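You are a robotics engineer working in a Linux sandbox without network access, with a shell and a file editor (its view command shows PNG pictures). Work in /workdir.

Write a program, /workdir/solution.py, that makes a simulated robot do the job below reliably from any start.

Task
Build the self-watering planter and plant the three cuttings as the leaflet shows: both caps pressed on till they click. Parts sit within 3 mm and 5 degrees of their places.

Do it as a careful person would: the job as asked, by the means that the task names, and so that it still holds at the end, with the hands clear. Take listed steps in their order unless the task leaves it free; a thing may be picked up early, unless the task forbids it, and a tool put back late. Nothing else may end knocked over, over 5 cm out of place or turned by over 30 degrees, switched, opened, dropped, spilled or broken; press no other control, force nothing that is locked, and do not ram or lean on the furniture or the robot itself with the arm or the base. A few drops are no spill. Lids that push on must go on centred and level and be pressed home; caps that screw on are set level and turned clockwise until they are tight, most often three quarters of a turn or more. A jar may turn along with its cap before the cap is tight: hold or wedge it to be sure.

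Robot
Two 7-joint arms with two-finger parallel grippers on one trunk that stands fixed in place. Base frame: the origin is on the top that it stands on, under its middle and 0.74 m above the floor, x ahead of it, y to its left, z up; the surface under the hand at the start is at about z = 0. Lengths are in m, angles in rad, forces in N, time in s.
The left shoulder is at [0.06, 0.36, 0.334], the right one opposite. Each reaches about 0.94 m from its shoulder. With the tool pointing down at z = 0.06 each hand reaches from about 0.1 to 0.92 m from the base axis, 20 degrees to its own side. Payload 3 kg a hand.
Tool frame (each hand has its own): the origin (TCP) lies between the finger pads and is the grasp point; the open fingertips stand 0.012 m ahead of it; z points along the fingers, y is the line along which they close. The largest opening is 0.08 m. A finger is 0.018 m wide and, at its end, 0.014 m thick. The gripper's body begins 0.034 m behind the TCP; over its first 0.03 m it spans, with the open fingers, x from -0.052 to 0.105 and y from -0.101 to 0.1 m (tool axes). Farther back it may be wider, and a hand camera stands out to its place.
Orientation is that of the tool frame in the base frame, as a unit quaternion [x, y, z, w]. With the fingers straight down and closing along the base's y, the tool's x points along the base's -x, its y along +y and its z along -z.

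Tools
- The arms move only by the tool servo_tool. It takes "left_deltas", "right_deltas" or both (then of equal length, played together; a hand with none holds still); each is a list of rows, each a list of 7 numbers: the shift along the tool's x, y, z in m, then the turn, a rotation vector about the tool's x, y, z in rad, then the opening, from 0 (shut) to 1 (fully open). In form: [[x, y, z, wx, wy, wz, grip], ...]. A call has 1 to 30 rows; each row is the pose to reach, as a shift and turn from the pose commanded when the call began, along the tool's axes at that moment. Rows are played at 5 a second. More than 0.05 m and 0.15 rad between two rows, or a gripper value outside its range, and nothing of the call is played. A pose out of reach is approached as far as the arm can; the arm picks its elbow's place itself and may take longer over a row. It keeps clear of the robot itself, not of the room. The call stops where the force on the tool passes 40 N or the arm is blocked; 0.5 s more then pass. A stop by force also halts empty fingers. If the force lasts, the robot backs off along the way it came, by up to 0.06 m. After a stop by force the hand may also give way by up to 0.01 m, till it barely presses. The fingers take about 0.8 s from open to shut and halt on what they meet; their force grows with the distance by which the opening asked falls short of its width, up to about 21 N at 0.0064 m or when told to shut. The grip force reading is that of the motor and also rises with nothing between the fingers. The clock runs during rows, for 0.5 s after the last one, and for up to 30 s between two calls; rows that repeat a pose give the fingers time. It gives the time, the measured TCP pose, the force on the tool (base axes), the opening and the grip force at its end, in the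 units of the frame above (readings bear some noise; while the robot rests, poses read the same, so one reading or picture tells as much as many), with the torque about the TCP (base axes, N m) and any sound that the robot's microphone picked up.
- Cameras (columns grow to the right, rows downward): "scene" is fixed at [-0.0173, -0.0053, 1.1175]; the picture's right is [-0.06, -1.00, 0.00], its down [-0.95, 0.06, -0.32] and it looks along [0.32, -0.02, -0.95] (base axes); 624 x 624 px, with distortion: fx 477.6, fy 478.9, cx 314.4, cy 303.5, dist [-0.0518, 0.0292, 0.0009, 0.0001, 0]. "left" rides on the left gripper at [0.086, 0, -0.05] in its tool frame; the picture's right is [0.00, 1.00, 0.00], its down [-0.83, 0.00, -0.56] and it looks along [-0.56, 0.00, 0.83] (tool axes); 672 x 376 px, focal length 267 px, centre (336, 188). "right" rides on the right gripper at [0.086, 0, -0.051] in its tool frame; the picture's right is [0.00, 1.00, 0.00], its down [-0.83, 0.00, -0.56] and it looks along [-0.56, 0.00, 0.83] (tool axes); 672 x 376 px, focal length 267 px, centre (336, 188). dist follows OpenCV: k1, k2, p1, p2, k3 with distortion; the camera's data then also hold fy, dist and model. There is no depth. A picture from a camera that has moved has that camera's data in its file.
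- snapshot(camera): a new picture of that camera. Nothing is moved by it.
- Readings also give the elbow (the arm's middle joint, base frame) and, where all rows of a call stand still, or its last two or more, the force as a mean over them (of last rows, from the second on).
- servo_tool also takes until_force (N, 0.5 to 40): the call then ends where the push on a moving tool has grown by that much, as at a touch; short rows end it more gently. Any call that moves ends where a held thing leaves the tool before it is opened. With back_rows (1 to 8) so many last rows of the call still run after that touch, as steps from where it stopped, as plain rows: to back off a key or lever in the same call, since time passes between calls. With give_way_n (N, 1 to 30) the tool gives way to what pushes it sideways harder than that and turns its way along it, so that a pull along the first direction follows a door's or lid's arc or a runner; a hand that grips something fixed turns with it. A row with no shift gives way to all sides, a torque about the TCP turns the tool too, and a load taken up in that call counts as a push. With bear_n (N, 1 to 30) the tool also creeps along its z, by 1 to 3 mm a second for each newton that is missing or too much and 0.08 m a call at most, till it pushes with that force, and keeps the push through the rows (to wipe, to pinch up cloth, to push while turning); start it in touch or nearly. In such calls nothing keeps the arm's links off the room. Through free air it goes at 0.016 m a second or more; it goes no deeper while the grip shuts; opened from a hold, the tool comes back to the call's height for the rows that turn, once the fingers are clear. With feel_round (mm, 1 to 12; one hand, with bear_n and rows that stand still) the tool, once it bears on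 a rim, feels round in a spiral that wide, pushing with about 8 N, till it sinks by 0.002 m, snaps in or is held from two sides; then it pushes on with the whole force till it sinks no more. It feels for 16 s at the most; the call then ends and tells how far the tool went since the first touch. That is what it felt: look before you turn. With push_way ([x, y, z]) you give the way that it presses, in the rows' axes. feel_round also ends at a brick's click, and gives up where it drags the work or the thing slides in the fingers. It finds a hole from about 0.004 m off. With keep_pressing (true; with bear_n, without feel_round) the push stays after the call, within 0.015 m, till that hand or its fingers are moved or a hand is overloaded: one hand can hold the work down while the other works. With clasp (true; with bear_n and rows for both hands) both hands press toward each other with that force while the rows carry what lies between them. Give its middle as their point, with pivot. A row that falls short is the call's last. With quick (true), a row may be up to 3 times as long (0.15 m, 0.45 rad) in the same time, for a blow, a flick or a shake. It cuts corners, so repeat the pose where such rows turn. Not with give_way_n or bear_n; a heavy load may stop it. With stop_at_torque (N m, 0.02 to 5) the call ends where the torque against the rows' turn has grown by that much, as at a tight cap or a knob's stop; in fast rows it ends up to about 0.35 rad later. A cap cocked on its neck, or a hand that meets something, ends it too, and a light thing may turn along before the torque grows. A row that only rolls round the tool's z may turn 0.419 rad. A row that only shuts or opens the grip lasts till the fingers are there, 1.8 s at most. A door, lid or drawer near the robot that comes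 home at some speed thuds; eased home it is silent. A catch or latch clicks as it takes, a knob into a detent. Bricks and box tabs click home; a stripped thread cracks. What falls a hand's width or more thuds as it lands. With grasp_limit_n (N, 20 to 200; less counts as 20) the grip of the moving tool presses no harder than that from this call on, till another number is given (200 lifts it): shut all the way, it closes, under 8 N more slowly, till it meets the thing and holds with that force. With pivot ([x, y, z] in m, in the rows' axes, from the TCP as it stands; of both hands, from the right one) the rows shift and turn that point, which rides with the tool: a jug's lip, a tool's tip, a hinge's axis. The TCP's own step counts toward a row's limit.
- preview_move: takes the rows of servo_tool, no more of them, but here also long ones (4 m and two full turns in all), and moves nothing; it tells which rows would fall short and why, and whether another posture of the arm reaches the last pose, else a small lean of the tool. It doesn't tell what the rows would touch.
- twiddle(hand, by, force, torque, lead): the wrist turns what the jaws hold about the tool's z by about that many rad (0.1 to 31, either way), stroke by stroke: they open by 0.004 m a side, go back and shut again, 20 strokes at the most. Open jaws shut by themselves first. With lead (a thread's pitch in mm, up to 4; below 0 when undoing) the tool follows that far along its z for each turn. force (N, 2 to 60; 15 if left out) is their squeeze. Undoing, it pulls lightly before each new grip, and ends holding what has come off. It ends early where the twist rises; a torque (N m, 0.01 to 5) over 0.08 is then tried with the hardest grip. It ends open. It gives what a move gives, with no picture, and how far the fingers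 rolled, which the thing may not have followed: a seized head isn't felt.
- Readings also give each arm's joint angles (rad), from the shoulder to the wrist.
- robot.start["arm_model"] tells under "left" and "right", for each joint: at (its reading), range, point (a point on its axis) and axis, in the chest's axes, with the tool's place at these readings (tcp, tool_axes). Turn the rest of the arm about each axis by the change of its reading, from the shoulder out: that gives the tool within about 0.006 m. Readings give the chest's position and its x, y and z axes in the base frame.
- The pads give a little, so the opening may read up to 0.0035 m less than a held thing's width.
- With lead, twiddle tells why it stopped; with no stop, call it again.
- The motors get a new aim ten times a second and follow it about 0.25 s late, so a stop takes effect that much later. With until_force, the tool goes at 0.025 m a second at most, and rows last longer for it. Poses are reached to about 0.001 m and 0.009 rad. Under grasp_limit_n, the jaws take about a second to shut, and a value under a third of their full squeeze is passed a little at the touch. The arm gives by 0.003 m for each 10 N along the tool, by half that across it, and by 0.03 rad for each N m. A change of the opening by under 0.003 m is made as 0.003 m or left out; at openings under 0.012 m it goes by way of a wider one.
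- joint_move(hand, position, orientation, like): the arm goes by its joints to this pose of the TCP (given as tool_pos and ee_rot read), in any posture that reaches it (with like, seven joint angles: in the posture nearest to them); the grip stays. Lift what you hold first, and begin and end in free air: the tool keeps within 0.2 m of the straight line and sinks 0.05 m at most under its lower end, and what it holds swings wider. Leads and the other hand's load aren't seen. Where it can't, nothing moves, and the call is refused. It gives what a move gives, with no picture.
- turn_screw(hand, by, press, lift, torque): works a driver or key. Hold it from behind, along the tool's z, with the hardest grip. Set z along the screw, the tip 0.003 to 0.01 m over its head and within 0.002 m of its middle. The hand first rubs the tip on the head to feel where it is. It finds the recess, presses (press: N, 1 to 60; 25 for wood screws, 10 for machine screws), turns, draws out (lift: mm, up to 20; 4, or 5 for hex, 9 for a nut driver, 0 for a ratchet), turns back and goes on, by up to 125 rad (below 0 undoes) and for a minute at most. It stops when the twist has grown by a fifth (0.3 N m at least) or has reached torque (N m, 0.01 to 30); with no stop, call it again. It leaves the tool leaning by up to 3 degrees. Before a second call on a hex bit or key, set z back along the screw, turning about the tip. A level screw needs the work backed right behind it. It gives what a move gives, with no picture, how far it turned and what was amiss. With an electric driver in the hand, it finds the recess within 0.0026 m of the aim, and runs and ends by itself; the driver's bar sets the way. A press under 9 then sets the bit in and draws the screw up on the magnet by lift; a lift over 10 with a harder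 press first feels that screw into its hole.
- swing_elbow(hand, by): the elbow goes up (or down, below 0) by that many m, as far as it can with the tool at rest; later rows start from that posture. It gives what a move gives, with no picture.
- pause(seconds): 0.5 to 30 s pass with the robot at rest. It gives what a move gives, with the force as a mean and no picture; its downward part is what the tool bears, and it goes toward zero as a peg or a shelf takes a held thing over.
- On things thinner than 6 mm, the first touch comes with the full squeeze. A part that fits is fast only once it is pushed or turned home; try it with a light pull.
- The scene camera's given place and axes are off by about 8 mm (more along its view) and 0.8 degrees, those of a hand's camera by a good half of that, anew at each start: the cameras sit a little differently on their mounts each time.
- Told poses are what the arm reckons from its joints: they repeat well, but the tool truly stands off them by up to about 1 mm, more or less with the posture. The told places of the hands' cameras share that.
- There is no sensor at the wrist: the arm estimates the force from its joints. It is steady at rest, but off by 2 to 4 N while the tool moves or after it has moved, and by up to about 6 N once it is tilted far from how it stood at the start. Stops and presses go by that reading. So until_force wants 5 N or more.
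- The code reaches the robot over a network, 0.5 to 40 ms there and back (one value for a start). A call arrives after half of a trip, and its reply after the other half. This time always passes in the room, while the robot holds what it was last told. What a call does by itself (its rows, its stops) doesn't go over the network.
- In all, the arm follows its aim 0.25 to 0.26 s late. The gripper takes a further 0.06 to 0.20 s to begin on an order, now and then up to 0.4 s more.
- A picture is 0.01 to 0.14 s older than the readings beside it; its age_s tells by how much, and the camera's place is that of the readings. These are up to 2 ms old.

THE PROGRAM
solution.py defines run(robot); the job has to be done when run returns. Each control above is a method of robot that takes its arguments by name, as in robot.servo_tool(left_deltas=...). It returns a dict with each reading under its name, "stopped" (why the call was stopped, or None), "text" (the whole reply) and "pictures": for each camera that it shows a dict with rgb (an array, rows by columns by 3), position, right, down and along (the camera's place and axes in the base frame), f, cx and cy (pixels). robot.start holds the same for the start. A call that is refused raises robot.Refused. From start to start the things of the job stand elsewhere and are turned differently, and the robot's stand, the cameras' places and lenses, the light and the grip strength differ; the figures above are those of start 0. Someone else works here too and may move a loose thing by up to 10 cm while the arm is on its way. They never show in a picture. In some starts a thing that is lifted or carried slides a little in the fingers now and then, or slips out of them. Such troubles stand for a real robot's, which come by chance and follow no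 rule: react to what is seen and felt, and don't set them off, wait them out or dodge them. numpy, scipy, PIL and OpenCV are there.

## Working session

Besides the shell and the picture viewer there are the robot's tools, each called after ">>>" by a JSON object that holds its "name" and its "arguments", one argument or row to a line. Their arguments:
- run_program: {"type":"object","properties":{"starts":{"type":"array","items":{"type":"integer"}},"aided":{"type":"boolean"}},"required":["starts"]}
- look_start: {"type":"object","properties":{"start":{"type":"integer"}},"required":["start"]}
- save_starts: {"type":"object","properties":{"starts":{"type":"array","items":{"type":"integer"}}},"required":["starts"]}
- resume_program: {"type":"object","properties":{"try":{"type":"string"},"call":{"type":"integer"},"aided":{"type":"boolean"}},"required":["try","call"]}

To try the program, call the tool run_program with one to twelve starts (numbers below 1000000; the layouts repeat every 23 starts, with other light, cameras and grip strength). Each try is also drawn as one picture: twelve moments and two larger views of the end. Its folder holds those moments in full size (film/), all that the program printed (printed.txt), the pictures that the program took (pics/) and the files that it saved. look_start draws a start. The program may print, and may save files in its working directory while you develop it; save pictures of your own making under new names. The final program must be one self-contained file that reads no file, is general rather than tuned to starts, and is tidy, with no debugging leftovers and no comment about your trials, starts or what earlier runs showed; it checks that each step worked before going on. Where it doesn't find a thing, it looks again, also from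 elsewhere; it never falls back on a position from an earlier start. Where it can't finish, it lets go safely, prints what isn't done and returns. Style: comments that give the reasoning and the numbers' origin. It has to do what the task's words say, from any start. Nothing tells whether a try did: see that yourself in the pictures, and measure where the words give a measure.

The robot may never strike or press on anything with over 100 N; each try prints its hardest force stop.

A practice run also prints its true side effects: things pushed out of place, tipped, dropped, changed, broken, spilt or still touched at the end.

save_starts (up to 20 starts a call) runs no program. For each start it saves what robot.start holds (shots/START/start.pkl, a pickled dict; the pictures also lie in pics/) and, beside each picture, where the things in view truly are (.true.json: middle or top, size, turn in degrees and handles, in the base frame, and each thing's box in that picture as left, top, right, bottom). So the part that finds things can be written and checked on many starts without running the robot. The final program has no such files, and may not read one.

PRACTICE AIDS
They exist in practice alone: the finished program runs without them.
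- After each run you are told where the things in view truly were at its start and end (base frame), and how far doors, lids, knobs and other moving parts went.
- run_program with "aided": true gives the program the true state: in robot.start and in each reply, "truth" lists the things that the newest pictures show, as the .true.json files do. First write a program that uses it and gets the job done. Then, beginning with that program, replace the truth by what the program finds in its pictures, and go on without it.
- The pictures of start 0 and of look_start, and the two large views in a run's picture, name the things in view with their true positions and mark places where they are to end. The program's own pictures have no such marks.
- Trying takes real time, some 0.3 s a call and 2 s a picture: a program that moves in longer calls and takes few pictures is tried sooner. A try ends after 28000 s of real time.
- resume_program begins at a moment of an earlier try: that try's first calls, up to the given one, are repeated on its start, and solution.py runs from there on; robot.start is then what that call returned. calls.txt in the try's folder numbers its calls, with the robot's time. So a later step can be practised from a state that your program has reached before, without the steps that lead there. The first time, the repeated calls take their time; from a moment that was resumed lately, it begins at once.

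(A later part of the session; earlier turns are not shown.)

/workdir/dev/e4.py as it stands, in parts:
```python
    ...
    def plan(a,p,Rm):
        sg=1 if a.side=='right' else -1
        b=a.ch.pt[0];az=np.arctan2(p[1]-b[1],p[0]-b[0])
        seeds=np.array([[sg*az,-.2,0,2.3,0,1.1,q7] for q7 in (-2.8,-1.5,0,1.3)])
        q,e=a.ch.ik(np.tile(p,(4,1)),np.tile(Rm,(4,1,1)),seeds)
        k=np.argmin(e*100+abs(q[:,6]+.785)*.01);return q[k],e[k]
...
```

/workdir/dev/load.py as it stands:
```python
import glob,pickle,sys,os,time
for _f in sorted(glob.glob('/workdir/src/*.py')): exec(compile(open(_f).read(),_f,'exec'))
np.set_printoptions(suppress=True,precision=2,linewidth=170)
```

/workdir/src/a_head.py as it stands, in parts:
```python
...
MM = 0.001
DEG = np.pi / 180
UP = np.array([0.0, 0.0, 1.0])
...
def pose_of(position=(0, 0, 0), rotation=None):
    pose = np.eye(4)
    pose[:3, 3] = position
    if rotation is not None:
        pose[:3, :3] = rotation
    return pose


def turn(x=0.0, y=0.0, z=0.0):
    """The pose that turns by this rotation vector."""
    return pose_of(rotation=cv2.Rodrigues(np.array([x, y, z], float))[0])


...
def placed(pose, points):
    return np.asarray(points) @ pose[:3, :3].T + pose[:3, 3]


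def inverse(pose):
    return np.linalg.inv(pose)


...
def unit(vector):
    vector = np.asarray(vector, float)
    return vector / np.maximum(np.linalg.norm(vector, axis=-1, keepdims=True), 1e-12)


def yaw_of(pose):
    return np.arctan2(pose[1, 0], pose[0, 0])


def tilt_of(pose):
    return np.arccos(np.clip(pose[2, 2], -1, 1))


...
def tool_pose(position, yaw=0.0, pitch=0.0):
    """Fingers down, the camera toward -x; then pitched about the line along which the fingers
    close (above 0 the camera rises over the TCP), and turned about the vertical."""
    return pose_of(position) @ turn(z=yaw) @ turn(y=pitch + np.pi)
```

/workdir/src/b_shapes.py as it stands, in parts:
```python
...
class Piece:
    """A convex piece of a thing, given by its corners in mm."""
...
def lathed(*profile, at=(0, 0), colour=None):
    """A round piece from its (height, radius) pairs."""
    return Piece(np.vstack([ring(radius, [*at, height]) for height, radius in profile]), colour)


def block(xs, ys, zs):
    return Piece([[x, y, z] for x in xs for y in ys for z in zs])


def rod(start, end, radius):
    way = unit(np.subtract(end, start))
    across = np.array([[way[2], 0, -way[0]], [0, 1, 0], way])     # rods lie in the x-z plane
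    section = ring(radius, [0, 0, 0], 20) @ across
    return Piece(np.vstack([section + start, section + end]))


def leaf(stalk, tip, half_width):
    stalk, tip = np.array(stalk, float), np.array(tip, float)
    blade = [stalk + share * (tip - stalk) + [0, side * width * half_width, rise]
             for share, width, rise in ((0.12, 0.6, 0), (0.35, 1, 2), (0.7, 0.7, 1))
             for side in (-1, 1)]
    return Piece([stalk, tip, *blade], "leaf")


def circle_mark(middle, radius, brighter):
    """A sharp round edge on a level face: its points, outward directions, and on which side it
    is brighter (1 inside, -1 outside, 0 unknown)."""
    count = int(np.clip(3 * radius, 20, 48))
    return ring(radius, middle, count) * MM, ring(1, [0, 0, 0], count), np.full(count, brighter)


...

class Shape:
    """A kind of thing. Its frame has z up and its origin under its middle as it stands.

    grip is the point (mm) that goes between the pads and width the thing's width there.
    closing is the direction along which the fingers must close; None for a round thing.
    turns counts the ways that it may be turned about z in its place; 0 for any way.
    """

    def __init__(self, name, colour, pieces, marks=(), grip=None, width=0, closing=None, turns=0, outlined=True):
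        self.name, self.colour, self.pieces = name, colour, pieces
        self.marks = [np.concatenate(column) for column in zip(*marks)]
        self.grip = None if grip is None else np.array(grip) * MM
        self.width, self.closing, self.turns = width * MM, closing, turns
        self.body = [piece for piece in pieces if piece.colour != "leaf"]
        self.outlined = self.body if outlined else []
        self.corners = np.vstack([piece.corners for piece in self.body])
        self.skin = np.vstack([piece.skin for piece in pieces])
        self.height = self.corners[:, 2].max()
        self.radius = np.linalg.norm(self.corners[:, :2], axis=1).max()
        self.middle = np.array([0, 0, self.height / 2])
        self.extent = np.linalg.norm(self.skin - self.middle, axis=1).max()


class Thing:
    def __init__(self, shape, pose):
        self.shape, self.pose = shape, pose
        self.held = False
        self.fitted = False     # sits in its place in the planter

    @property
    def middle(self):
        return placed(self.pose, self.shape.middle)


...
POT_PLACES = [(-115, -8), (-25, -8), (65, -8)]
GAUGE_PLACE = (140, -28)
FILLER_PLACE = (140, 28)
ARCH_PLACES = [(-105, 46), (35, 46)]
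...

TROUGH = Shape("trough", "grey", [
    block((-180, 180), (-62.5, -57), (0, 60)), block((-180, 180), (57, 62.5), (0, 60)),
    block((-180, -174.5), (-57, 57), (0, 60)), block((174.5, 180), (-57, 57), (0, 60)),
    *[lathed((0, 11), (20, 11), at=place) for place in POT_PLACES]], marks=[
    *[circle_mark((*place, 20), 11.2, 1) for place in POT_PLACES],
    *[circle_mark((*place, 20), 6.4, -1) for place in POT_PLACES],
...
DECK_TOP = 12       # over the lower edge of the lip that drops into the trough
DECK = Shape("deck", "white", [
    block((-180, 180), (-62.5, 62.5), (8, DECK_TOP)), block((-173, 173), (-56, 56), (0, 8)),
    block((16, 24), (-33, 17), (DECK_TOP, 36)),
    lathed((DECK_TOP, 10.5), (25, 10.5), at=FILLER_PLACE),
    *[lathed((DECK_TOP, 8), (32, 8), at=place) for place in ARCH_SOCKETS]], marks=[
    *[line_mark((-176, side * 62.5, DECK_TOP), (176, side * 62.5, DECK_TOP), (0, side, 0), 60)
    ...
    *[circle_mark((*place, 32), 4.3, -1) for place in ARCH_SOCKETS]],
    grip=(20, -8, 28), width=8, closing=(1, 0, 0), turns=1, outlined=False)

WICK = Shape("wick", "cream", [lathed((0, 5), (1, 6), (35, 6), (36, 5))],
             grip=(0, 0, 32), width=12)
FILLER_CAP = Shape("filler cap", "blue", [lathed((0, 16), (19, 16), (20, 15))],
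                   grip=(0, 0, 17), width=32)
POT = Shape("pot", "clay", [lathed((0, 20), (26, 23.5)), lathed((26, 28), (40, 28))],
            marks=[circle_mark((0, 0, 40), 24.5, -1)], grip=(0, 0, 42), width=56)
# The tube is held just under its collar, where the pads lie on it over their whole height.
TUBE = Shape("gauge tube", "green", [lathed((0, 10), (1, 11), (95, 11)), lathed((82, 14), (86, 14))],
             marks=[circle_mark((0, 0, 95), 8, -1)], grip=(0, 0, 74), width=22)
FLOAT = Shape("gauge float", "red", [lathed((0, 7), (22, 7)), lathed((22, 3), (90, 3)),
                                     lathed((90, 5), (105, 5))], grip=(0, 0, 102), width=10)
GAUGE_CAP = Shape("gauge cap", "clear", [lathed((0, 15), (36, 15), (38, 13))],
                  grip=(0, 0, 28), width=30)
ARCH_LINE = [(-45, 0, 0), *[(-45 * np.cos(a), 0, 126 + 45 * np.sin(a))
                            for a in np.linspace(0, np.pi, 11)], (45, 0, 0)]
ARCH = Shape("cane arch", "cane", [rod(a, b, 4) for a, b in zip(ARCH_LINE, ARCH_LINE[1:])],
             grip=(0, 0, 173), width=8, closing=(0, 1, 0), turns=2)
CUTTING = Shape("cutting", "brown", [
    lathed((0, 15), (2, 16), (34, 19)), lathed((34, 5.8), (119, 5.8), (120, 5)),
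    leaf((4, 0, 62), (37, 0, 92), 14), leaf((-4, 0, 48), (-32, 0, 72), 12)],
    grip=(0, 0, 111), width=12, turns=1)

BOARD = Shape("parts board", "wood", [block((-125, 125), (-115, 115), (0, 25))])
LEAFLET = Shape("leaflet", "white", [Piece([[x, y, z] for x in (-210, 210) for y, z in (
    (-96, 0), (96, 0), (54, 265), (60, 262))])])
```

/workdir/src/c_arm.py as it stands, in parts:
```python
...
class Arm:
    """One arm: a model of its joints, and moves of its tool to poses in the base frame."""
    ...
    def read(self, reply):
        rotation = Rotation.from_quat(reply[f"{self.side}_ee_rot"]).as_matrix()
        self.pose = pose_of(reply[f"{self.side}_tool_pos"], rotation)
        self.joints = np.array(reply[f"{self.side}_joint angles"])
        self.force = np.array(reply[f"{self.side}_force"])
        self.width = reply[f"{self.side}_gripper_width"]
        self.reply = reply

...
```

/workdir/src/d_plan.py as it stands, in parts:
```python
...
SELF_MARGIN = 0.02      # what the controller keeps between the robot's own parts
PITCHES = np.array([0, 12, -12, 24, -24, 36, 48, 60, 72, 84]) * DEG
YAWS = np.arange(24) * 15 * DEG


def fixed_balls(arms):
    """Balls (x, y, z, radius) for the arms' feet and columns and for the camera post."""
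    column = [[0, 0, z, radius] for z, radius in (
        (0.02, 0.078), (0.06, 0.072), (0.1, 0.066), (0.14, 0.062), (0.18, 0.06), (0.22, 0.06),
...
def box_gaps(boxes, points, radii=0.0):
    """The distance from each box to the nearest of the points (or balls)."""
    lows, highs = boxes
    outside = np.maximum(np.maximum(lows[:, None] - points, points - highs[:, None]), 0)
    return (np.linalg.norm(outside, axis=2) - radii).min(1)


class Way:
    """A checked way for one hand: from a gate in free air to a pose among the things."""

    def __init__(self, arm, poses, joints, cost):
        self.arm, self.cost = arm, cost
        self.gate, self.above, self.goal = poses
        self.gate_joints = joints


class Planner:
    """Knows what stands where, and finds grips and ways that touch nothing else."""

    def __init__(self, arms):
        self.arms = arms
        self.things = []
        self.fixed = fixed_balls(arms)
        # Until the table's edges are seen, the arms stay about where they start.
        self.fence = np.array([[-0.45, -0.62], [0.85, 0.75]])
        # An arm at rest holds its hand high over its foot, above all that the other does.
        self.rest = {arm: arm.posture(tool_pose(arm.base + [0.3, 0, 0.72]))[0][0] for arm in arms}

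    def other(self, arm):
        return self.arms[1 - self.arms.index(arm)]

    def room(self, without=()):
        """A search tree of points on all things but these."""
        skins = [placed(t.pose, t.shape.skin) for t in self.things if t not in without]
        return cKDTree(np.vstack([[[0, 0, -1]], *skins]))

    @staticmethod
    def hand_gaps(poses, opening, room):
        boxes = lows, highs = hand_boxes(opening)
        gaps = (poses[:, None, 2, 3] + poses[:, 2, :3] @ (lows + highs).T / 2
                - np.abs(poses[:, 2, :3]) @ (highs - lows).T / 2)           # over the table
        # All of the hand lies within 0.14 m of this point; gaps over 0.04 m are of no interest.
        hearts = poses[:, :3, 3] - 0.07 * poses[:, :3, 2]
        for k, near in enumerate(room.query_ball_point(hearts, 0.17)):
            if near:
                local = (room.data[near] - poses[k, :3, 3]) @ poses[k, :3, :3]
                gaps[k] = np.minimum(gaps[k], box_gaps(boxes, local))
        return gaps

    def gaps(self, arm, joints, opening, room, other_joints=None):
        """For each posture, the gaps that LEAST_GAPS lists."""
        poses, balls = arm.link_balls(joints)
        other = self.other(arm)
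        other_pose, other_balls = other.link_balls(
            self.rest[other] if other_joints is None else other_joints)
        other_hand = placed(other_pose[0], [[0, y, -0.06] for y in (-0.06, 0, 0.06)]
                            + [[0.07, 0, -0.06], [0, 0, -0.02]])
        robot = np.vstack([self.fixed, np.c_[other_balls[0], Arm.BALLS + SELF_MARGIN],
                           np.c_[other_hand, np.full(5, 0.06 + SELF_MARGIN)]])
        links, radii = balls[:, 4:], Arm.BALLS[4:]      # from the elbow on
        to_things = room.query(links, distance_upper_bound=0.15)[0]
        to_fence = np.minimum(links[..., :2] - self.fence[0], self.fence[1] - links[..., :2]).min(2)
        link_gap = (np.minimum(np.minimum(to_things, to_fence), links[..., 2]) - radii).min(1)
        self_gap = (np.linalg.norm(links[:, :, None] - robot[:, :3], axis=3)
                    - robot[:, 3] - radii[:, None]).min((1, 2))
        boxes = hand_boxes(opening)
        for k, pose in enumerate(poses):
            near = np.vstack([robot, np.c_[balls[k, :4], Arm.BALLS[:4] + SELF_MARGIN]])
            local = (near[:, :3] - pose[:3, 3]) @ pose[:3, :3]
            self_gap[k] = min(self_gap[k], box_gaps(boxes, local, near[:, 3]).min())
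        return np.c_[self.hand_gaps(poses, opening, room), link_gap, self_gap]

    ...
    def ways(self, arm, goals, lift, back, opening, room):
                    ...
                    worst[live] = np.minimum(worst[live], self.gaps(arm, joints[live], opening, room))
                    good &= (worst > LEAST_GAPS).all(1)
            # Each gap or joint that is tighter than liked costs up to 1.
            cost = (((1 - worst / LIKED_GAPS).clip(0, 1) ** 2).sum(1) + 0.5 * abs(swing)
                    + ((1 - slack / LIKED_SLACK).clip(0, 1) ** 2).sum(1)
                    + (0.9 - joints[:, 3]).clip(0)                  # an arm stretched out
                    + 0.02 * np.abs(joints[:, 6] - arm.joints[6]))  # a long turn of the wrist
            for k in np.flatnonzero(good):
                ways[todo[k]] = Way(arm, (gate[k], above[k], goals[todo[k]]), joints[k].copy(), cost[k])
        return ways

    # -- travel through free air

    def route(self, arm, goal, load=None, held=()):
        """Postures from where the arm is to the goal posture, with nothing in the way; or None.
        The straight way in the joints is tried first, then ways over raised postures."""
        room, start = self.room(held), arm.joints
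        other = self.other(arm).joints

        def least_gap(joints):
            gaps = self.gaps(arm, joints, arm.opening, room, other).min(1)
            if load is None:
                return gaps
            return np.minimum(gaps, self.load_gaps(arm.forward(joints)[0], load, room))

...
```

View /tmp/a.png

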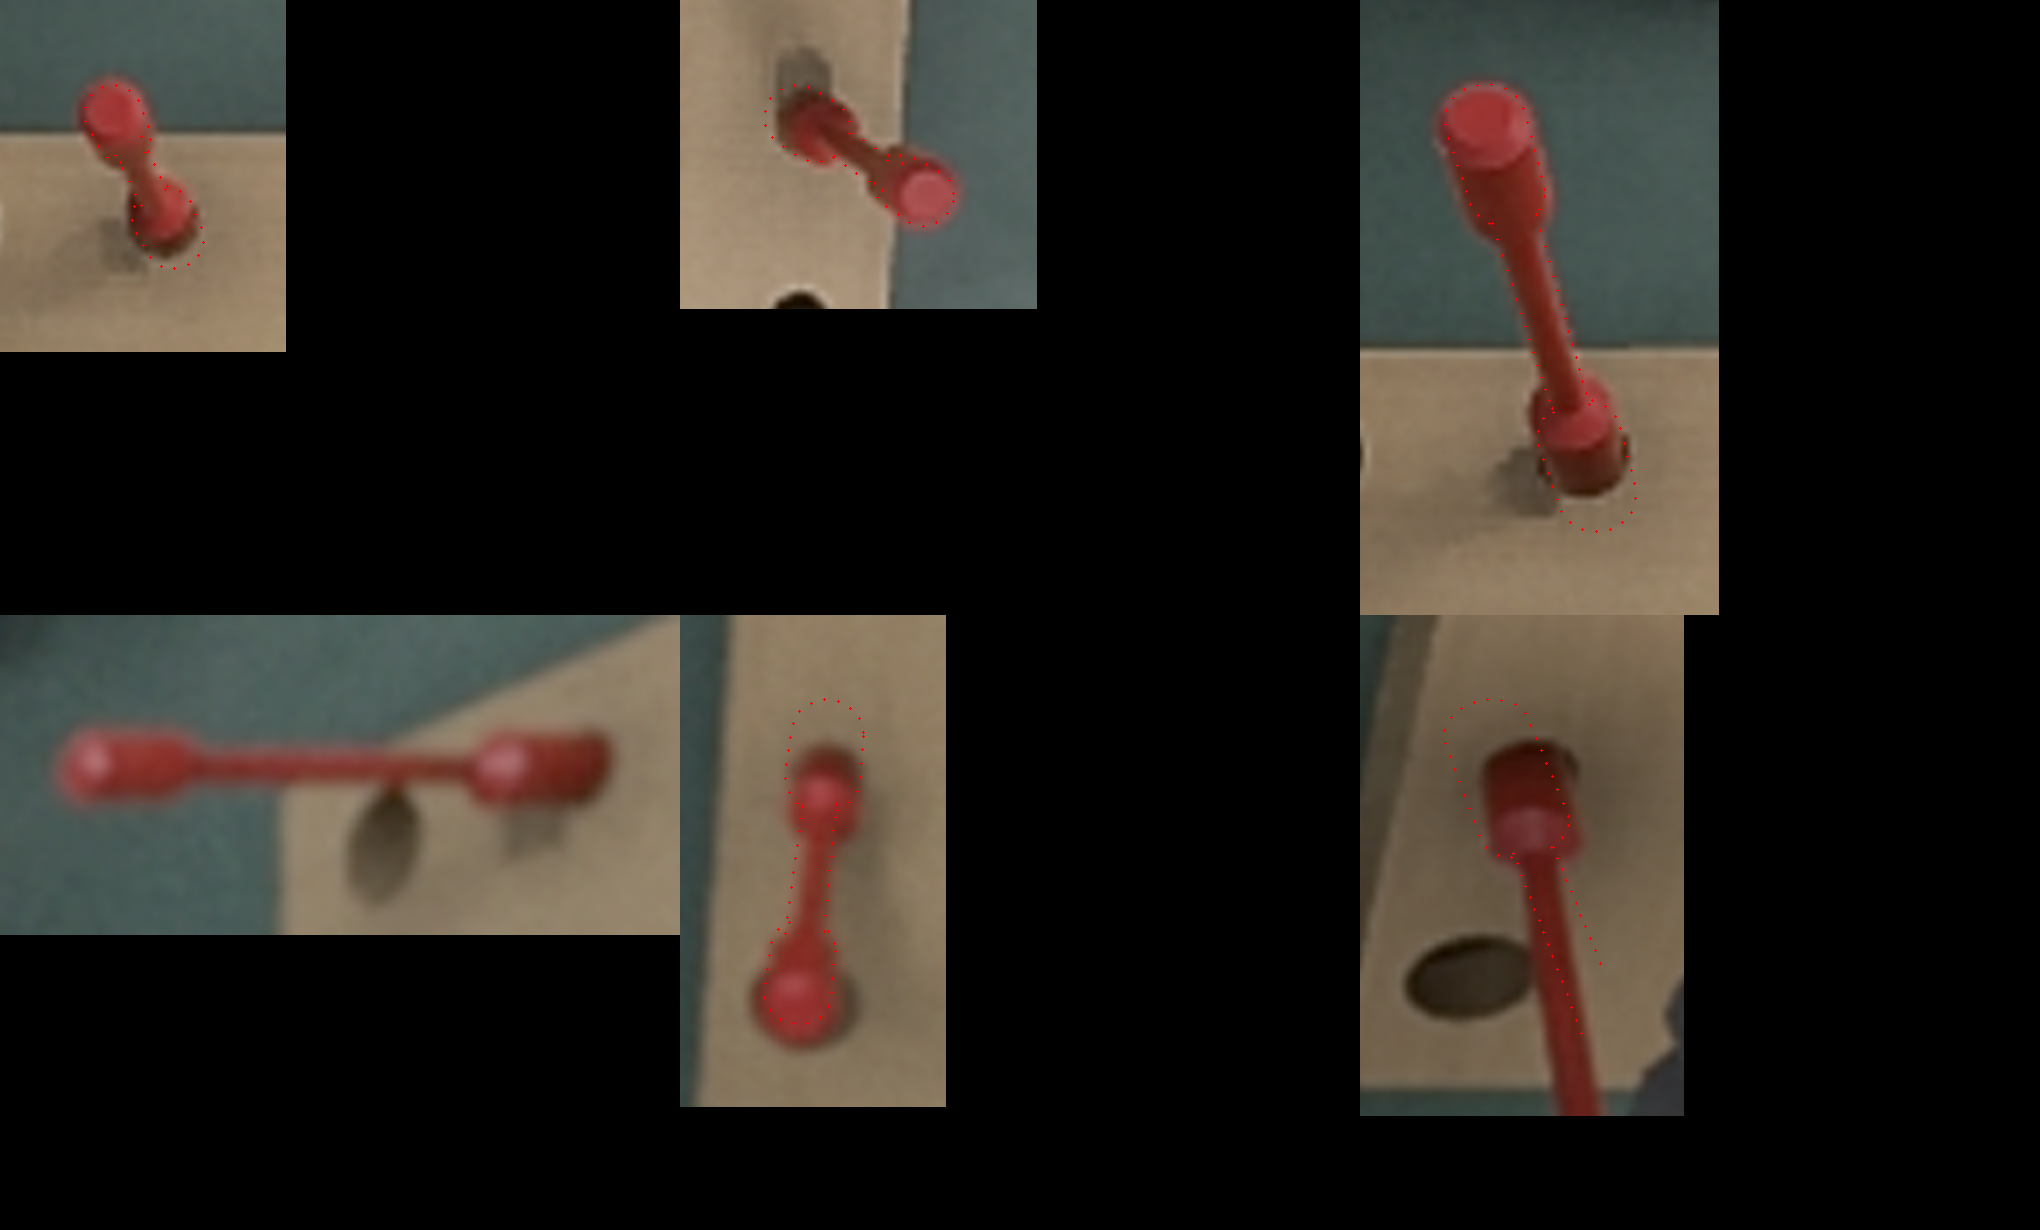

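View /tmp/b.png

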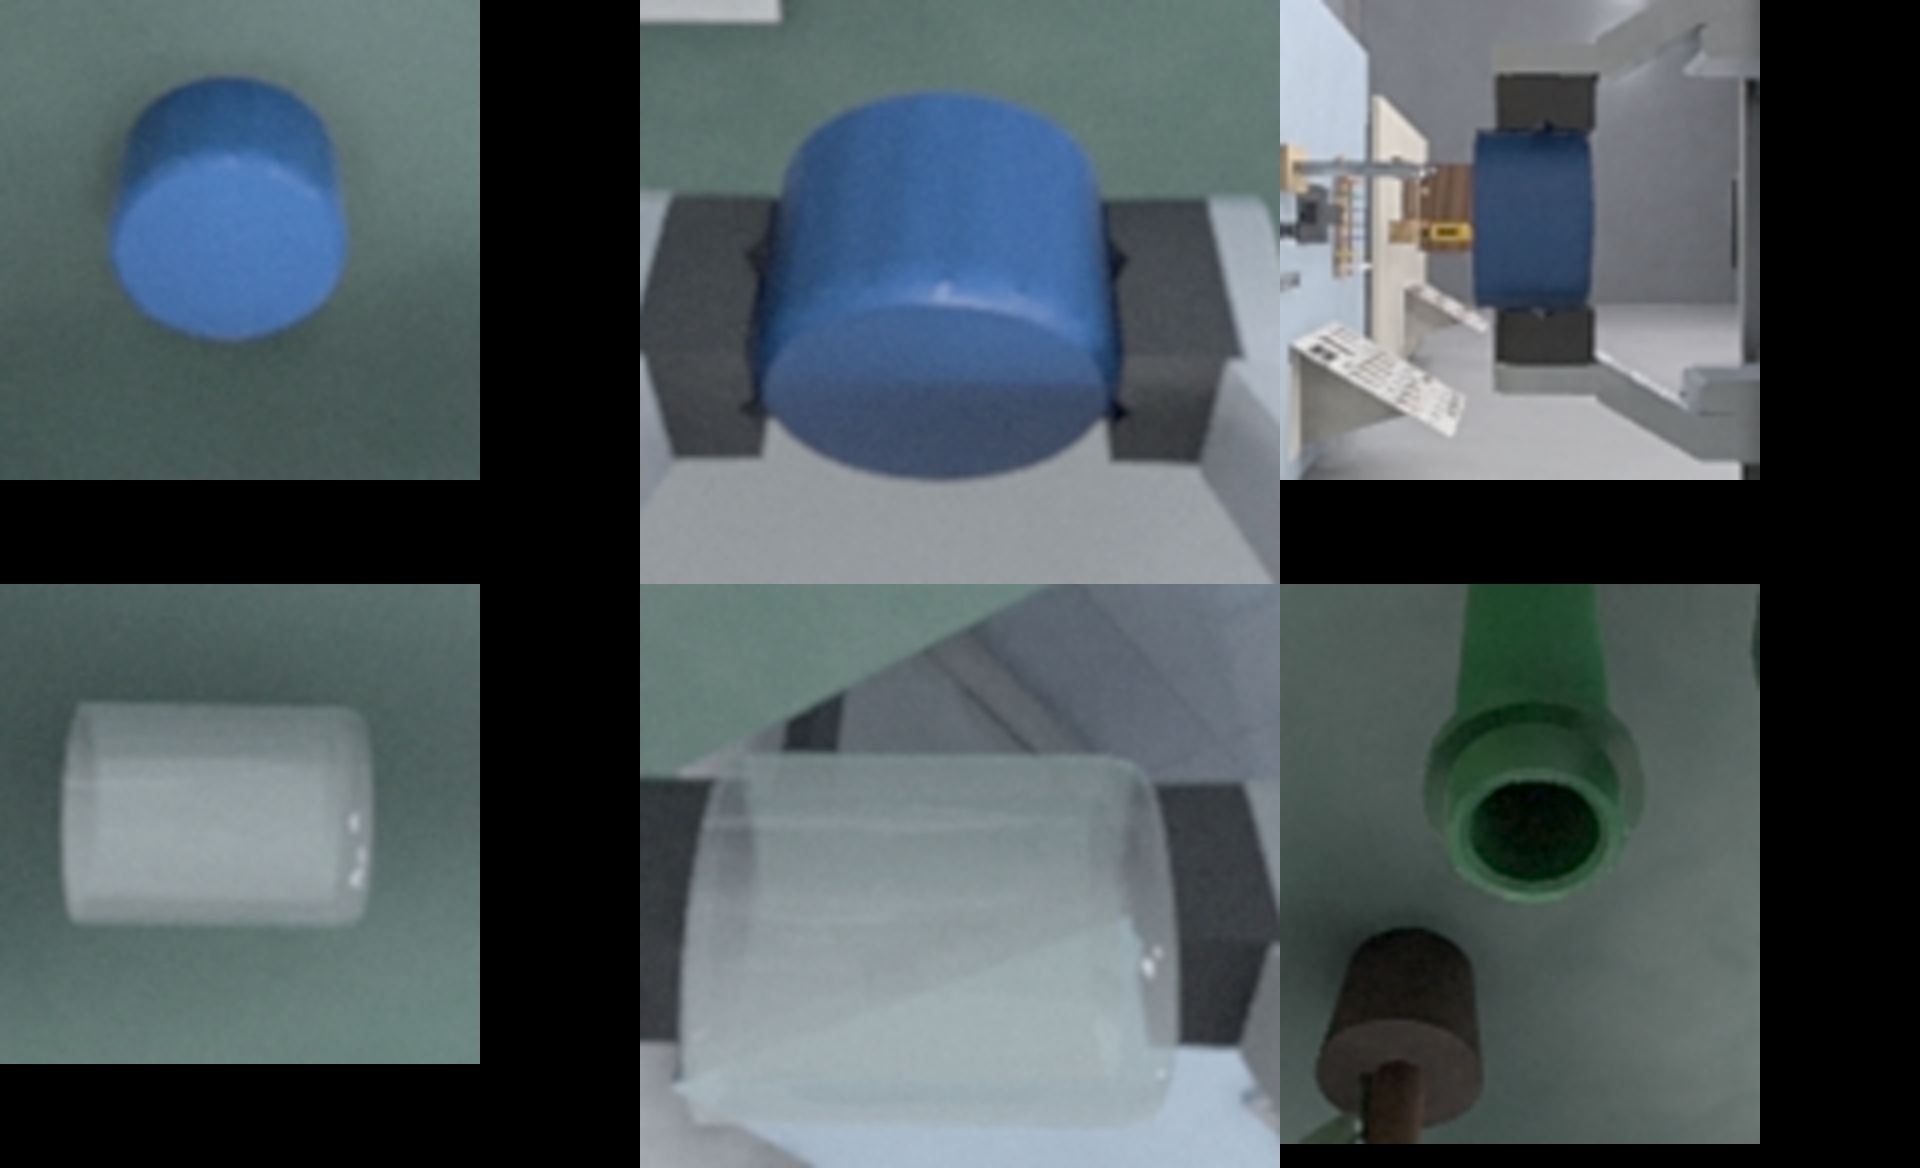

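```bash
cd /workdir && ./py - <<'EOF'
p='/workdir/src/b_shapes.py';s=open(p).read()
a=s.index('def leaf(');b=s.index('def circle_mark')
s=s[:a]+'''def leaf(stalk, tip):
    """A heart-shaped leaf, 30 mm wide near its stalk."""
    stalk, tip = np.array(stalk, float), np.array(tip, float)
    aside = 15 * unit(np.cross(UP, tip - stalk))
    blade = [stalk + share * (tip - stalk) + side * width * aside + rise * UP
             for share, width, rise in ((0.08, 0.8, 0), (0.3, 1, 2), (0.65, 0.65, 1))
             for side in (-1, 1)]
    return Piece([stalk, tip, *blade], "leaf")


'''+s[b:]
a=s.index('class Shape:');b=s.index('class Thing:')
s=s[:a]+'''class Grip:
    """A place to hold a thing by: a point (mm) on a rod of this width and direction. The fingers
    close across the rod."""

    def __init__(self, point, width, along=UP):
        self.point, self.width, self.along = np.array(point) * MM, width * MM, np.array(along)


class Shape:
    """A kind of thing. Its frame has z up and its origin under its middle as it stands.

    grips lists the best first. turns counts the ways that it may be turned about z in its place;
    0 for any way. A thing that is not outlined is measured by its marks alone.
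    """

    def __init__(self, name, colour, pieces, marks=(), grips=(), turns=0, outlined=True):
        self.name, self.colour, self.pieces = name, colour, pieces
        self.marks = [np.concatenate(column) for column in zip(*marks)]
        self.grips, self.turns = grips, turns
        self.body = [piece for piece in pieces if piece.colour != "leaf"]
        self.outlined = self.body if outlined else []
        self.corners = np.vstack([piece.corners for piece in self.body])
        self.skin = np.vstack([piece.skin for piece in pieces])
        self.height = self.corners[:, 2].max()
        self.radius = np.linalg.norm(self.corners[:, :2], axis=1).max()
        self.middle = np.array([0, 0, self.height / 2])
        self.extent = np.linalg.norm(self.skin - self.middle, axis=1).max()


'''+s[b:]
s=s.replace("grip=(20, -8, 28), width=8, closing=(1, 0, 0), turns=1","grips=[Grip((20, -8, 28), 8, along=(0, 1, 0))], turns=1")
a=s.index('WICK = Shape');b=s.index('LEAFLET = Shape')
s=s[:a]+'''WICK = Shape("wick", "cream", [lathed((0, 5), (1, 6), (35, 6), (36, 5))],
             grips=[Grip((0, 0, 32), 12), Grip((0, 0, 27), 12)])
FILLER_CAP = Shape("filler cap", "blue", [lathed((0, 16), (18, 16), (19.4, 15.4), (20, 14))],
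                   grips=[Grip((0, 0, 17), 32), Grip((0, 0, 11), 32)])
POT = Shape("pot", "clay", [lathed((0, 20), (26, 23.5)), lathed((26, 28), (40, 28))],
            marks=[circle_mark((0, 0, 40), 24.5, -1)],
            grips=[Grip((0, 0, 42), 56), Grip((0, 0, 33), 56)])
# The tube is held just under its collar, where the pads lie on it over their whole height.
TUBE = Shape("gauge tube", "green", [lathed((0, 10), (1, 11), (95, 11)), lathed((82, 14), (86, 14))],
             marks=[circle_mark((0, 0, 95), 8, -1)],
             grips=[Grip((0, 0, 74), 22), Grip((0, 0, 92), 28)])
FLOAT = Shape("gauge float", "red", [
    lathed((0, 5), (2, 7), (30, 7), (35, 2.6)), lathed((35, 2.6), (83, 2.6)),
    lathed((83, 2.6), (87, 6), (102, 6), (105, 4))], grips=[Grip((0, 0, 106), 12)])
GAUGE_CAP = Shape("gauge cap", "clear", [lathed((0, 15), (34, 15), (36, 14.5), (37.5, 13), (38, 11))],
                  grips=[Grip((0, 0, 25), 30)])
ARCH_LINE = [(-45, 0, 0), *[(-45 * np.cos(a), 0, 126 + 45 * np.sin(a))
                            for a in np.linspace(0, np.pi, 11)], (45, 0, 0)]
ARCH = Shape("cane arch", "cane", [rod(a, b, 4) for a, b in zip(ARCH_LINE, ARCH_LINE[1:])], grips=[
    Grip((0, 0, 173), 8, along=(1, 0, 0)), Grip((45, 0, 110), 8), Grip((-45, 0, 110), 8)], turns=2)
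CUTTING = Shape("cutting", "brown", [
    lathed((0, 15), (2, 16), (34, 19)), lathed((34, 5.8), (119, 5.8), (120, 5)),
    leaf((5, 1, 55), (36, 4, 72)), leaf((-6, -2, 67), (-35, -12, 90))],
    grips=[Grip((0, 0, 112), 12)], turns=1)

# The board has recesses, 15 mm deep, for wicks, float, tube and cuttings, and four sockets.
BOARD_TOP = 20
RECESSES = [(-90, -95, 6.5), (-45, -95, 6.5), (0, -95, 6.5), (45, -95, 7.5), (95, -95, 11.5),
            (-85, -10, 17.7), (0, -10, 17.7), (85, -10, 17.7)]
BOARD = Shape("parts board", "wood", [
    block((-125, 125), (-115, 115), (0, BOARD_TOP)),
    *[lathed((BOARD_TOP, 7.5), (30, 7.5), at=(x, 85)) for x in (-107.5, -17.5, 17.5, 107.5)]],
    marks=[circle_mark((x, y, BOARD_TOP), radius, -1) for x, y, radius in RECESSES])
'''+s[b:]
open(p,'w').write(s)

p='/workdir/src/d_plan.py';s=open(p).read()
s=s.replace("PITCHES = np.array([0, 12, -12, 24, -24, 36, 48, 60, 72, 84]) * DEG","PITCHES = np.array([0, 12, -12, 24, -24, 36, -36, 48, -48, 60, 72, 84]) * DEG")
s=s.replace('''    def __init__(self, arm, poses, joints, cost):
        self.arm, self.cost = arm, cost
''','''    def __init__(self, arm, poses, joints, opening, cost):
        self.arm, self.opening, self.cost = arm, opening, cost
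''').replace('''                ways[todo[k]] = Way(arm, (gate[k], above[k], goals[todo[k]]), joints[k].copy(), cost[k])
''','''                ways[todo[k]] = Way(arm, (gate[k], above[k], goals[todo[k]]), joints[k].copy(),
                                    opening, cost[k])
''')
s=s.replace('''class Planner:
''','''class Place:
    """Where a thing is to go: its pose there, and how deep it sinks past its surroundings."""

    def __init__(self, pose, depth=0.0, turns=0):
        self.pose, self.depth = pose, depth
        self.yaws = np.arange(turns) * 2 * np.pi / turns if turns else YAWS


class Transfer:
    """One hand's plan for taking a thing by a grip and putting it in a place."""

    def __init__(self, thing, grip, pick, place, put, cost):
        self.thing, self.grip, self.pick, self.place, self.put = thing, grip, pick, place, put
        self.arm, self.cost = pick.arm, cost


class Planner:
''')
s=s.replace('''        self.fence = np.array([[-0.45, -0.62], [0.85, 0.75]])
''','''        self.fence = np.array([[-0.45, -0.62], [0.85, 0.75]])
        self.table = np.array([[0, -0.4], [0.7, 0.4]])
''')
s=s.replace('''    def room(self, without=()):
        """A search tree of points on all things but these."""
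        skins = [placed(t.pose, t.shape.skin) for t in self.things if t not in without]
        return cKDTree(np.vstack([[[0, 0, -1]], *skins]))
''','''    def all(self, shape):
        return [thing for thing in self.things if thing.shape is shape]

    def room(self, without=(), added=()):
        """A search tree of points on the things."""
        things = [thing for thing in self.things if thing not in without and not thing.held]
        skins = [placed(thing.pose, thing.shape.skin) for thing in [*things, *added]]
        return cKDTree(np.vstack([[[0, 0, -1]], *skins]), balanced_tree=False)

    def floor_under(self, point):
        """The height of the table, the board, the trough's bottom or the deck under a point."""
        height = 0.0
        for shape, top in ((BOARD, BOARD_TOP), (TROUGH, TROUGH_BOTTOM), (DECK, DECK_TOP)):
            for thing in self.all(shape):
                local = placed(inverse(thing.pose), point)
                if (np.abs(local[:2]) < shape.corners[:, :2].max(0)).all() and local[2] > top * MM:
                    height = max(height, thing.pose[2, 3] + top * MM)
        return height
''')
s=s.replace('''    # -- travel through free air

    def route(self, arm, goal, load=None, held=()):''','''    # -- grips

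    def grip_poses(self, pose, grip, pitch):
        """The tool poses of this pitch that close level across the grip of a thing at pose."""
        point, along = placed(pose, grip.point), pose[:3, :3] @ grip.along
        yaws = YAWS + yaw_of(pose)
        if abs(along[2]) < np.cos(12 * DEG):
            yaws = np.arctan2(along[1], along[0]) + np.array([0, np.pi])
        # The fingertips' lowest corner stays as deep as when upright, and 2 mm off the floor.
        corner = 0.012 * np.cos(pitch) + 0.009 * abs(np.sin(pitch))
        point[2] = max(point[2] - 0.012, self.floor_under(point) + 0.002) + corner
        return np.array([tool_pose(point, yaw, pitch) for yaw in yaws])

    def put_ways(self, arm, holds, grip, place, room):
        """For each hold (the thing's pose in the tool frame) the best Way to the place, or None."""
        goals = np.array([[place.pose @ turn(z=yaw) @ inverse(hold) for yaw in place.yaws]
                          for hold in holds]).reshape(-1, 4, 4)
        # A round thing's holds lead to the same goals over and over.
        twins = np.array([min(near) for near in cKDTree(goals.reshape(-1, 16)).query_ball_point(
            goals.reshape(-1, 16), 1e-4)])
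        unique = np.unique(twins[goals[:, 2, 2] < -0.1])
        ways = dict(zip(unique, self.ways(arm, goals[unique], place.depth + HOVER, 0.04,
                                          grip.width + LETTING_GO, room))) if len(unique) else {}
        for way in filter(None, ways.values()):
            way.cost += pitch_cost(way.goal)
        return [cheapest(ways.get(k) for k in row) for row in twins.reshape(len(holds), -1)]

    def transfer(self, thing, place, limit=np.inf, without=()):
        """The cheapest Transfer of the thing to the place that costs less than limit, or None."""
        best, shape = None, thing.shape
        here = self.room([thing, *without], [thing])
        there = self.room([thing, *without], [Thing(shape, place.pose)])
        choices = [(0.6 * rank + extra + pitch_cost(tool_pose(UP, 0, pitch))
                    + 0.5 * np.linalg.norm(thing.middle - arm.base), arm, grip, pitch, play)
                   for arm in self.arms for rank, grip in enumerate(shape.grips)
                   for pitch in PITCHES for play, extra in ((0.024, 0), (0.012, 0.4))]
        for cost, arm, grip, pitch, play in sorted(choices, key=lambda choice: choice[0]):
            if cost >= limit:
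                break
            goals = self.grip_poses(thing.pose, grip, pitch)
            picks = list(filter(None, self.ways(arm, goals, PICK_LIFT, 0.06, grip.width + play, here)))
            picks = [pick for pick in picks if cost + pick.cost < limit]
            if not picks:
                continue
            holds = [inverse(pick.goal) @ thing.pose for pick in picks]
            for pick, put in zip(picks, self.put_ways(arm, holds, grip, place, there)):
                if put and cost + pick.cost + put.cost < limit:
                    limit = cost + pick.cost + put.cost
                    best = Transfer(thing, grip, pick, place, put, limit)
        return best

    def free_spots(self, thing, count):
        """Roomy spots on the table, within easy reach, to set the thing down on."""
        xs, ys = (np.arange(low + 0.1, high - 0.1, 0.02) for low, high in self.table.T)
        spots = np.array([[x, y, 0] for x in xs for y in ys])
        flat = cKDTree(self.room([thing]).data[1:, :2])
        room = flat.query(spots[:, :2])[0] - thing.shape.radius
        reach = np.array([np.linalg.norm(spots - arm.base, axis=1) for arm in self.arms])
        usable = ((room > 0.02) & (reach.min(0) > 0.25) & (spots[:, 0] > 0.15)
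                  & (np.linalg.norm(spots - thing.middle * [1, 1, 0], axis=1) > 0.04))
        merit = room.clip(0, 0.09) - 0.1 * (reach.max(0) - 0.6).clip(0) - 0.5 * (0.32 - reach.min(0)).clip(0)
        found = []
        while usable.any() and len(found) < count:
            found.append(spots[usable][merit[usable].argmax()])
            usable &= np.linalg.norm(spots - found[-1], axis=1) > 0.12
        return found

    def first_move(self, thing, place, without=()):
        """The Transfer that takes the thing to the place, or else the one that takes it to a
        spot from where it goes on more easily. None if there is neither."""
        best = self.transfer(thing, place, without=without)
        limit = best.cost if best else np.inf
        if limit < 3.5:
            return best
        spots = self.free_spots(thing, 4)
        if tilt_of(thing.pose) > 60 * DEG:
            # Standing a short thing up takes a hand that hangs lower than the thing's foot.
            spots += [placed(board.pose, np.array([x, y, BOARD_TOP]) * MM)
                      for board in self.all(BOARD) for x, y in BOARD_SPOTS]
        for spot in spots:
            stand = pose_of(spot) @ turn(z=yaw_of(place.pose))
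            if self.room([thing]).query(spot + thing.shape.middle)[0] < min(0.015, thing.shape.radius):
                continue
            onward = self.transfer(Thing(thing.shape, stand), place, min(limit - 1.5, 3.5), [thing, *without])
            first = onward and self.transfer(thing, Place(stand, turns=thing.shape.turns),
                                             limit - 1 - onward.cost, without)
            if first:
                best, limit = first, 1 + first.cost + onward.cost
                if first.cost < 2.5:
                    break
        return best

    # -- travel through free air

    def route(self, arm, goal, load=None):''').replace("self.room(held), arm.joints","self.room(), arm.joints")
s=s.replace('''YAWS = np.arange(24) * 15 * DEG
''','''YAWS = np.arange(24) * 15 * DEG
PICK_LIFT = 0.05        # straight up out of the deepest recess (25 mm), with room to spare
HOVER = 0.02            # a part is measured this far over the mouth of its place
LETTING_GO = 0.009      # how much wider than a part the fingers open to let it go
BOARD_SPOTS = [(-110, -55), (110, -55), (-110, 35), (110, 35)]      # plain wood near its edges
''').replace('''class Way:''','''def pitch_cost(pose):
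    """Upright fingers grip most surely."""
    return 0.6 * np.arccos(np.clip(-pose[2, 2], -1, 1)) ** 2


def cheapest(plans):
    return min(filter(None, plans), key=lambda plan: plan.cost, default=None)


class Way:''')
open(p,'w').write(s)
p='/workdir/src/b_shapes.py';s=open(p).read()
s=s.replace('TROUGH = Shape("trough"','TROUGH_BOTTOM = 5\nTROUGH = Shape("trough"')
open(p,'w').write(s)
EOF
cat > dev/truth.py <<'EOF'
# truth records -> Things (needs the solution's names in its globals)
NAMES={'planter deck':DECK,'wick':WICK,'inner pot':POT,'pothos cutting':CUTTING,'gauge tube':TUBE,'gauge float':FLOAT,'cane arch':ARCH,'filler cap':FILLER_CAP,'gauge cap':GAUGE_CAP,'leaflet':LEAFLET,'planter trough':TROUGH,'parts board':BOARD}
def thing_of(t):
    sh=NAMES[t['name']];c=np.array(t['centre'],float)
    if sh in(LEAFLET,BOARD,TROUGH): return Thing(sh,pose_of([c[0],c[1],0])@turn(z=t['yaw']*DEG))
    return Thing(sh,pose_of(c)@turn(z=t['yaw']*DEG)@turn(y=t['tilt']*DEG)@pose_of(-sh.middle))
EOF
cat > dev/offline.py <<'EOF'
from load import *
exec(open('/workdir/dev/truth.py').read())
sys.path.insert(0,'/workdir');import tab
class FR: pass
def world(s):
    T=[]
    for k in (s,s+23,s+46):
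        if os.path.exists(f'shots/{k}'):
            for t in tab.things(k):
                n=thing_of(t)
                if not any(o.shape is n.shape and np.linalg.norm(o.middle-n.middle)<.01 for o in T): T.append(n)
    has=lambda sh:[t for t in T if t.shape is sh]
    A=has(ARCH)
    if not has(BOARD):
        p=A[0].pose.copy();p[:3,3]=(A[0].pose[:3,3]+A[1].pose[:3,3])/2*[1,1,0];T.append(Thing(BOARD,p@pose_of([0,-.085,0])))
    yt=round((has(BOARD)[0].pose[1,3]+.345)/.1)*.1
    if not has(TROUGH): T.append(Thing(TROUGH,pose_of([.245 if s==9 else .295,yt,0])@turn(z=-90*DEG)))
    if not has(LEAFLET): T.append(Thing(LEAFLET,pose_of([.665,yt-.03,0])@turn(z=-90*DEG)))
    r=FR();r.start=pickle.load(open(f'shots/{s}/start.pkl','rb'))
    arms=[Arm(r,'left'),Arm(r,'right')];P=Planner(arms);P.things=T
    P.table=np.array([[-.1,yt-.645],[.777,yt+.665]]);P.fence=P.table+[[-.35,-.15],[.15,.15]]
    for a in arms:a.joints=P.rest[a]
    return P
def steps(P):
    tr=P.all(TROUGH)[0].pose;at=lambda xy,z:tr@pose_of(np.array([*xy,z])*MM)
    return [*[(WICK,at(p,5),.055) for p in POT_PLACES],(DECK,at((0,0),52),.01),(FILLER_CAP,at(FILLER_PLACE,64),.015),*[(POT,at(p,38),.03) for p in POT_PLACES],(TUBE,at(GAUGE_PLACE,5),.06),(FLOAT,at(GAUGE_PLACE,8),.092),(GAUGE_CAP,at(GAUGE_PLACE,91),.025),*[(ARCH,at(p,64),.02) for p in ARCH_PLACES],*[(CUTTING,at(p,42),.036) for p in POT_PLACES]]
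def pit(w): return round(np.degrees(np.arctan2(w.goal[2,0],-w.goal[2,2])))
if __name__=='__main__':
  for s in map(int,sys.argv[1:]):
    P=world(s);out=[];t0=time.time()
    for sh,pose,depth in steps(P):
        for n in range(3):
            c=[t for t in P.all(sh) if not t.fitted]
            if not c: out.append(sh.name[-4:]+'?');break
            place=Place(pose,depth,sh.turns);t1=time.time()
            m=cheapest(P.transfer(t,place,3.5) for t in c) or cheapest(P.first_move(t,place) for t in c)
            if not m: out.append(f'\n  !!NO {sh.name} {(c[0].middle*1e3).round()} {time.time()-t1:.0f}s\n');c[0].pose=pose;c[0].fitted=True;break
            a=m.arm;o=P.other(a);o.joints=P.rest[o];a.opening=m.pick.opening
            r1=P.route(a,m.pick.gate_joints);a.joints=m.pick.gate_joints;m.thing.held=True;a.opening=m.grip.width
            r2=P.route(a,m.put.gate_joints,placed(inverse(m.pick.goal)@m.thing.pose,sh.skin[::len(sh.skin)//200+1]));a.joints=m.put.gate_joints;m.thing.held=False
            out.append(f"{sh.name.split()[-1][:3]}{'' if m.place is place else '*'}:{a.side[0]}{pit(m.pick)}/{pit(m.put)}={m.cost:.1f}"+('' if r1 is not None else ' !R1')+('' if r2 is not None else ' !R2'))
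            m.thing.pose=m.place.pose
            if m.place is place: m.thing.fitted=True;break
    print(s,f'{time.time()-t0:.0f}s',' '.join(out),flush=True)
EOF
export OMP_NUM_THREADS=1 OPENBLAS_NUM_THREADS=1; (timeout 500 ./py dev/offline.py 0 2 > /tmp/o1 2>&1 & timeout 500 ./py dev/offline.py 1 3 > /tmp/o2 2>&1; wait); cat /tmp/o1 /tmp/o2
```

```text
(no output)
```

```bash
cd /workdir && cat > /tmp/p.py <<'EOF'
from offline import *
import cProfile,pstats
P=world(0);S=steps(P);sh,pose,depth=S[0]
for t in P.all(sh):
    t0=time.time();pr=cProfile.Profile();pr.enable();m=P.transfer(t,Place(pose,depth),3.5);pr.disable();print(t.middle,time.time()-t0,m and (m.cost,m.pick.cost,m.put.cost,m.arm.side,pit(m.pick)),flush=True)
pstats.Stats(pr).sort_stats('tottime').print_stats(8)
EOF
export OMP_NUM_THREADS=1 OPENBLAS_NUM_THREADS=1; timeout 300 ./py /tmp/p.py 2>&1 | tail -30
```

```text
[ 0.54 -0.27  0.02] 4.468774318695068 None
[0.14 0.1  0.02] 7.289274454116821 None
[ 0.5  -0.22  0.02] 4.949977159500122 None
         95065 function calls in 4.950 seconds

   Ordered by: internal time
   List reduced from 93 to 8 due to restriction <8>

   ncalls  tottime  percall  cumtime  percall filename:lineno(function)
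     2304    2.097    0.001    3.574    0.002 /workdir/src/d_plan.py:34(box_gaps)
     5382    1.302    0.000    1.302    0.000 {method 'reduce' of 'numpy.ufunc' objects}
       96    1.258    0.013    4.834    0.050 /workdir/src/d_plan.py:110(hand_gaps)
     4800    0.029    0.000    0.029    0.000 {Rodrigues}
       96    0.008    0.000    4.847    0.050 /workdir/src/d_plan.py:156(ways)
     2400    0.008    0.000    0.066    0.000 /workdir/src/a_head.py:85(tool_pose)
```

```bash
cd /workdir && ./py - <<'EOF'
p='/workdir/src/d_plan.py';s=open(p).read()
a=s.index('        # All of the hand lies within');b=s.index('    def gaps(')
s=s[:a]+'''        # All of the hand lies within 0.21 m of the TCP, and no gap over 25 mm is of interest.
        around = np.linalg.norm(room.data[:, None] - poses[::8, :3, 3], axis=2).min(1) if False else None
        return gaps

'''+s[b:]
a=s.index('        # All of the hand lies within');b=s.index('    def gaps(')
s=s[:a]+'''        # Only points within 25 mm of the box round the whole hand are of interest.
        middle, half = (lows.min(0) + highs.max(0)) / 2, (highs.max(0) - lows.min(0)) / 2 + 0.025
        hearts = poses[:, :3, 3] + poses[:, :3, :3] @ middle
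        spans = np.abs(poses[:, :3, :3]) @ half
        points = room.data[((room.data > (hearts - spans).min(0)) & (room.data < (hearts + spans).max(0))).all(1)]
        for k, pose in enumerate(poses):
            local = pose[:3, :3].T @ (points - pose[:3, 3]).T
            near = np.flatnonzero(np.logical_and.reduce(np.abs(local - middle[:, None]) < half[:, None]))
            if len(near):
                gaps[k] = np.minimum(gaps[k], box_gaps(boxes, local[:, near].T))
        return gaps

'''+s[b:]
s=s.replace('''    outside = np.maximum(np.maximum(lows[:, None] - points, points - highs[:, None]), 0)
    return (np.linalg.norm(outside, axis=2) - radii).min(1)''','''    squares = sum((values - values.clip(low[:, None], high[:, None])) ** 2
                  for values, low, high in zip(np.ascontiguousarray(points.T), lows.T, highs.T))
    return (np.sqrt(squares) - radii).min(1)''')
open(p,'w').write(s)
EOF
cat > /tmp/q.py <<'EOF'
from offline import *
P=world(0);t=P.all(WICK)[1];print(t.pose)
g=P.grip_poses(t.pose,WICK.grips[0],0);print(g[0]);R=P.room();t0=time.time();print(P.hand_gaps(g,.036,R)[:3]*1e3,time.time()-t0)
EOF
./py /tmp/q.py
```

```text
[[ 0.98 -0.17  0.    0.14]
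 [ 0.17  0.98  0.    0.1 ]
 [ 0.    0.    1.   -0.  ]
 [ 0.    0.    0.    1.  ]]
[[-0.98 -0.17  0.    0.14]
 [-0.17  0.98  0.    0.1 ]
 [-0.    0.   -1.    0.03]
 [ 0.    0.    0.    1.  ]]
[[12.65 12.65 21.04 21.04 30.   43.32 79.   66.63 83.2 ]
 [12.13 12.4  20.79 20.79 30.   43.39 79.   66.58 83.54]
 [12.01 12.03 20.43 20.43 18.36 43.33 79.   66.5  82.08]] 0.003182649612426758
```

```bash
cd /workdir && cat > /tmp/q.py <<'EOF'
from offline import *
P=world(0);t=P.all(WICK)[1];R=P.room();sh,pose,depth=steps(P)[0]
for a in P.arms:
  for p in (0,24,48):
    g=P.grip_poses(t.pose,WICK.grips[0],p*DEG);t0=time.time();W=P.ways(a,g,.05,.06,.036,R);print(a.side,p,[round(w.cost,1) if w else '-' for w in W],round(time.time()-t0,2))
  there=P.room([t],[Thing(WICK,pose)]);g=P.grip_poses(t.pose,WICK.grips[0],0)
  w=P.put_ways(a,[inverse(g[0])@t.pose],WICK.grips[0],Place(pose,depth),there);print('put',w[0] and w[0].cost)
G=np.array([pose@turn(z=y)@inverse(t.pose)@g[0] for y in YAWS[:7]]);print(P.hand_gaps(G,.021,there)*1e3)
EOF
./py /tmp/q.py
```

```text
left 0 ['-', '-', '-', '-', '-', '-', '-', '-', '-', '-', '-', '-', '-', '-', '-', '-', '-', '-', '-', '-', '-', '-', '-', '-'] 0.04
left 24 ['-', '-', '-', '-', '-', '-', '-', '-', '-', '-', '-', '-', '-', '-', '-', '-', '-', '-', '-', '-', '-', '-', '-', '-'] 0.07
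left 48 ['-', '-', '-', '-', '-', '-', '-', '-', '-', '-', '-', '-', '-', '-', '-', '-', '-', '-', '-', '-', '-', '-', '-', '-'] 0.06
put None
right 0 ['-', '-', '-', '-', '-', '-', '-', '-', '-', '-', '-', '-', '-', '-', '-', '-', '-', '-', '-', '-', '-', '-', '-', '-'] 0.08
right 24 ['-', '-', '-', '-', '-', '-', '-', '-', '-', '-', '-', '-', '-', '-', '-', '-', '-', '-', '-', '-', '-', '-', '-', '-'] 0.07
right 48 ['-', '-', '-', '-', '-', '-', '-', '-', '-', '-', '-', '-', '-', '-', '-', '-', '-', '-', '-', '-', '-', '-', '-', '-'] 0.07
put None
[[ 5.    5.   13.75 13.75 13.47 41.54 27.5  45.   87.  ]
 [ 4.63  4.9  13.5  13.5  13.47 41.56 25.11 45.   87.  ]
 [ 4.51  4.53 13.16 13.16 11.   32.16 24.   45.   87.  ]
 [ 4.55  4.55 13.19 13.19 11.   28.13 24.   45.03 87.05]
 [ 4.51  4.56 13.13 13.62 11.   26.25 26.43 47.47 87.  ]
 [ 4.63  4.63 13.25 13.32 11.   25.74 29.03 47.47 87.  ]
 [ 4.51  4.5  13.75 13.12 11.   26.83 32.29 47.47 87.  ]]
```

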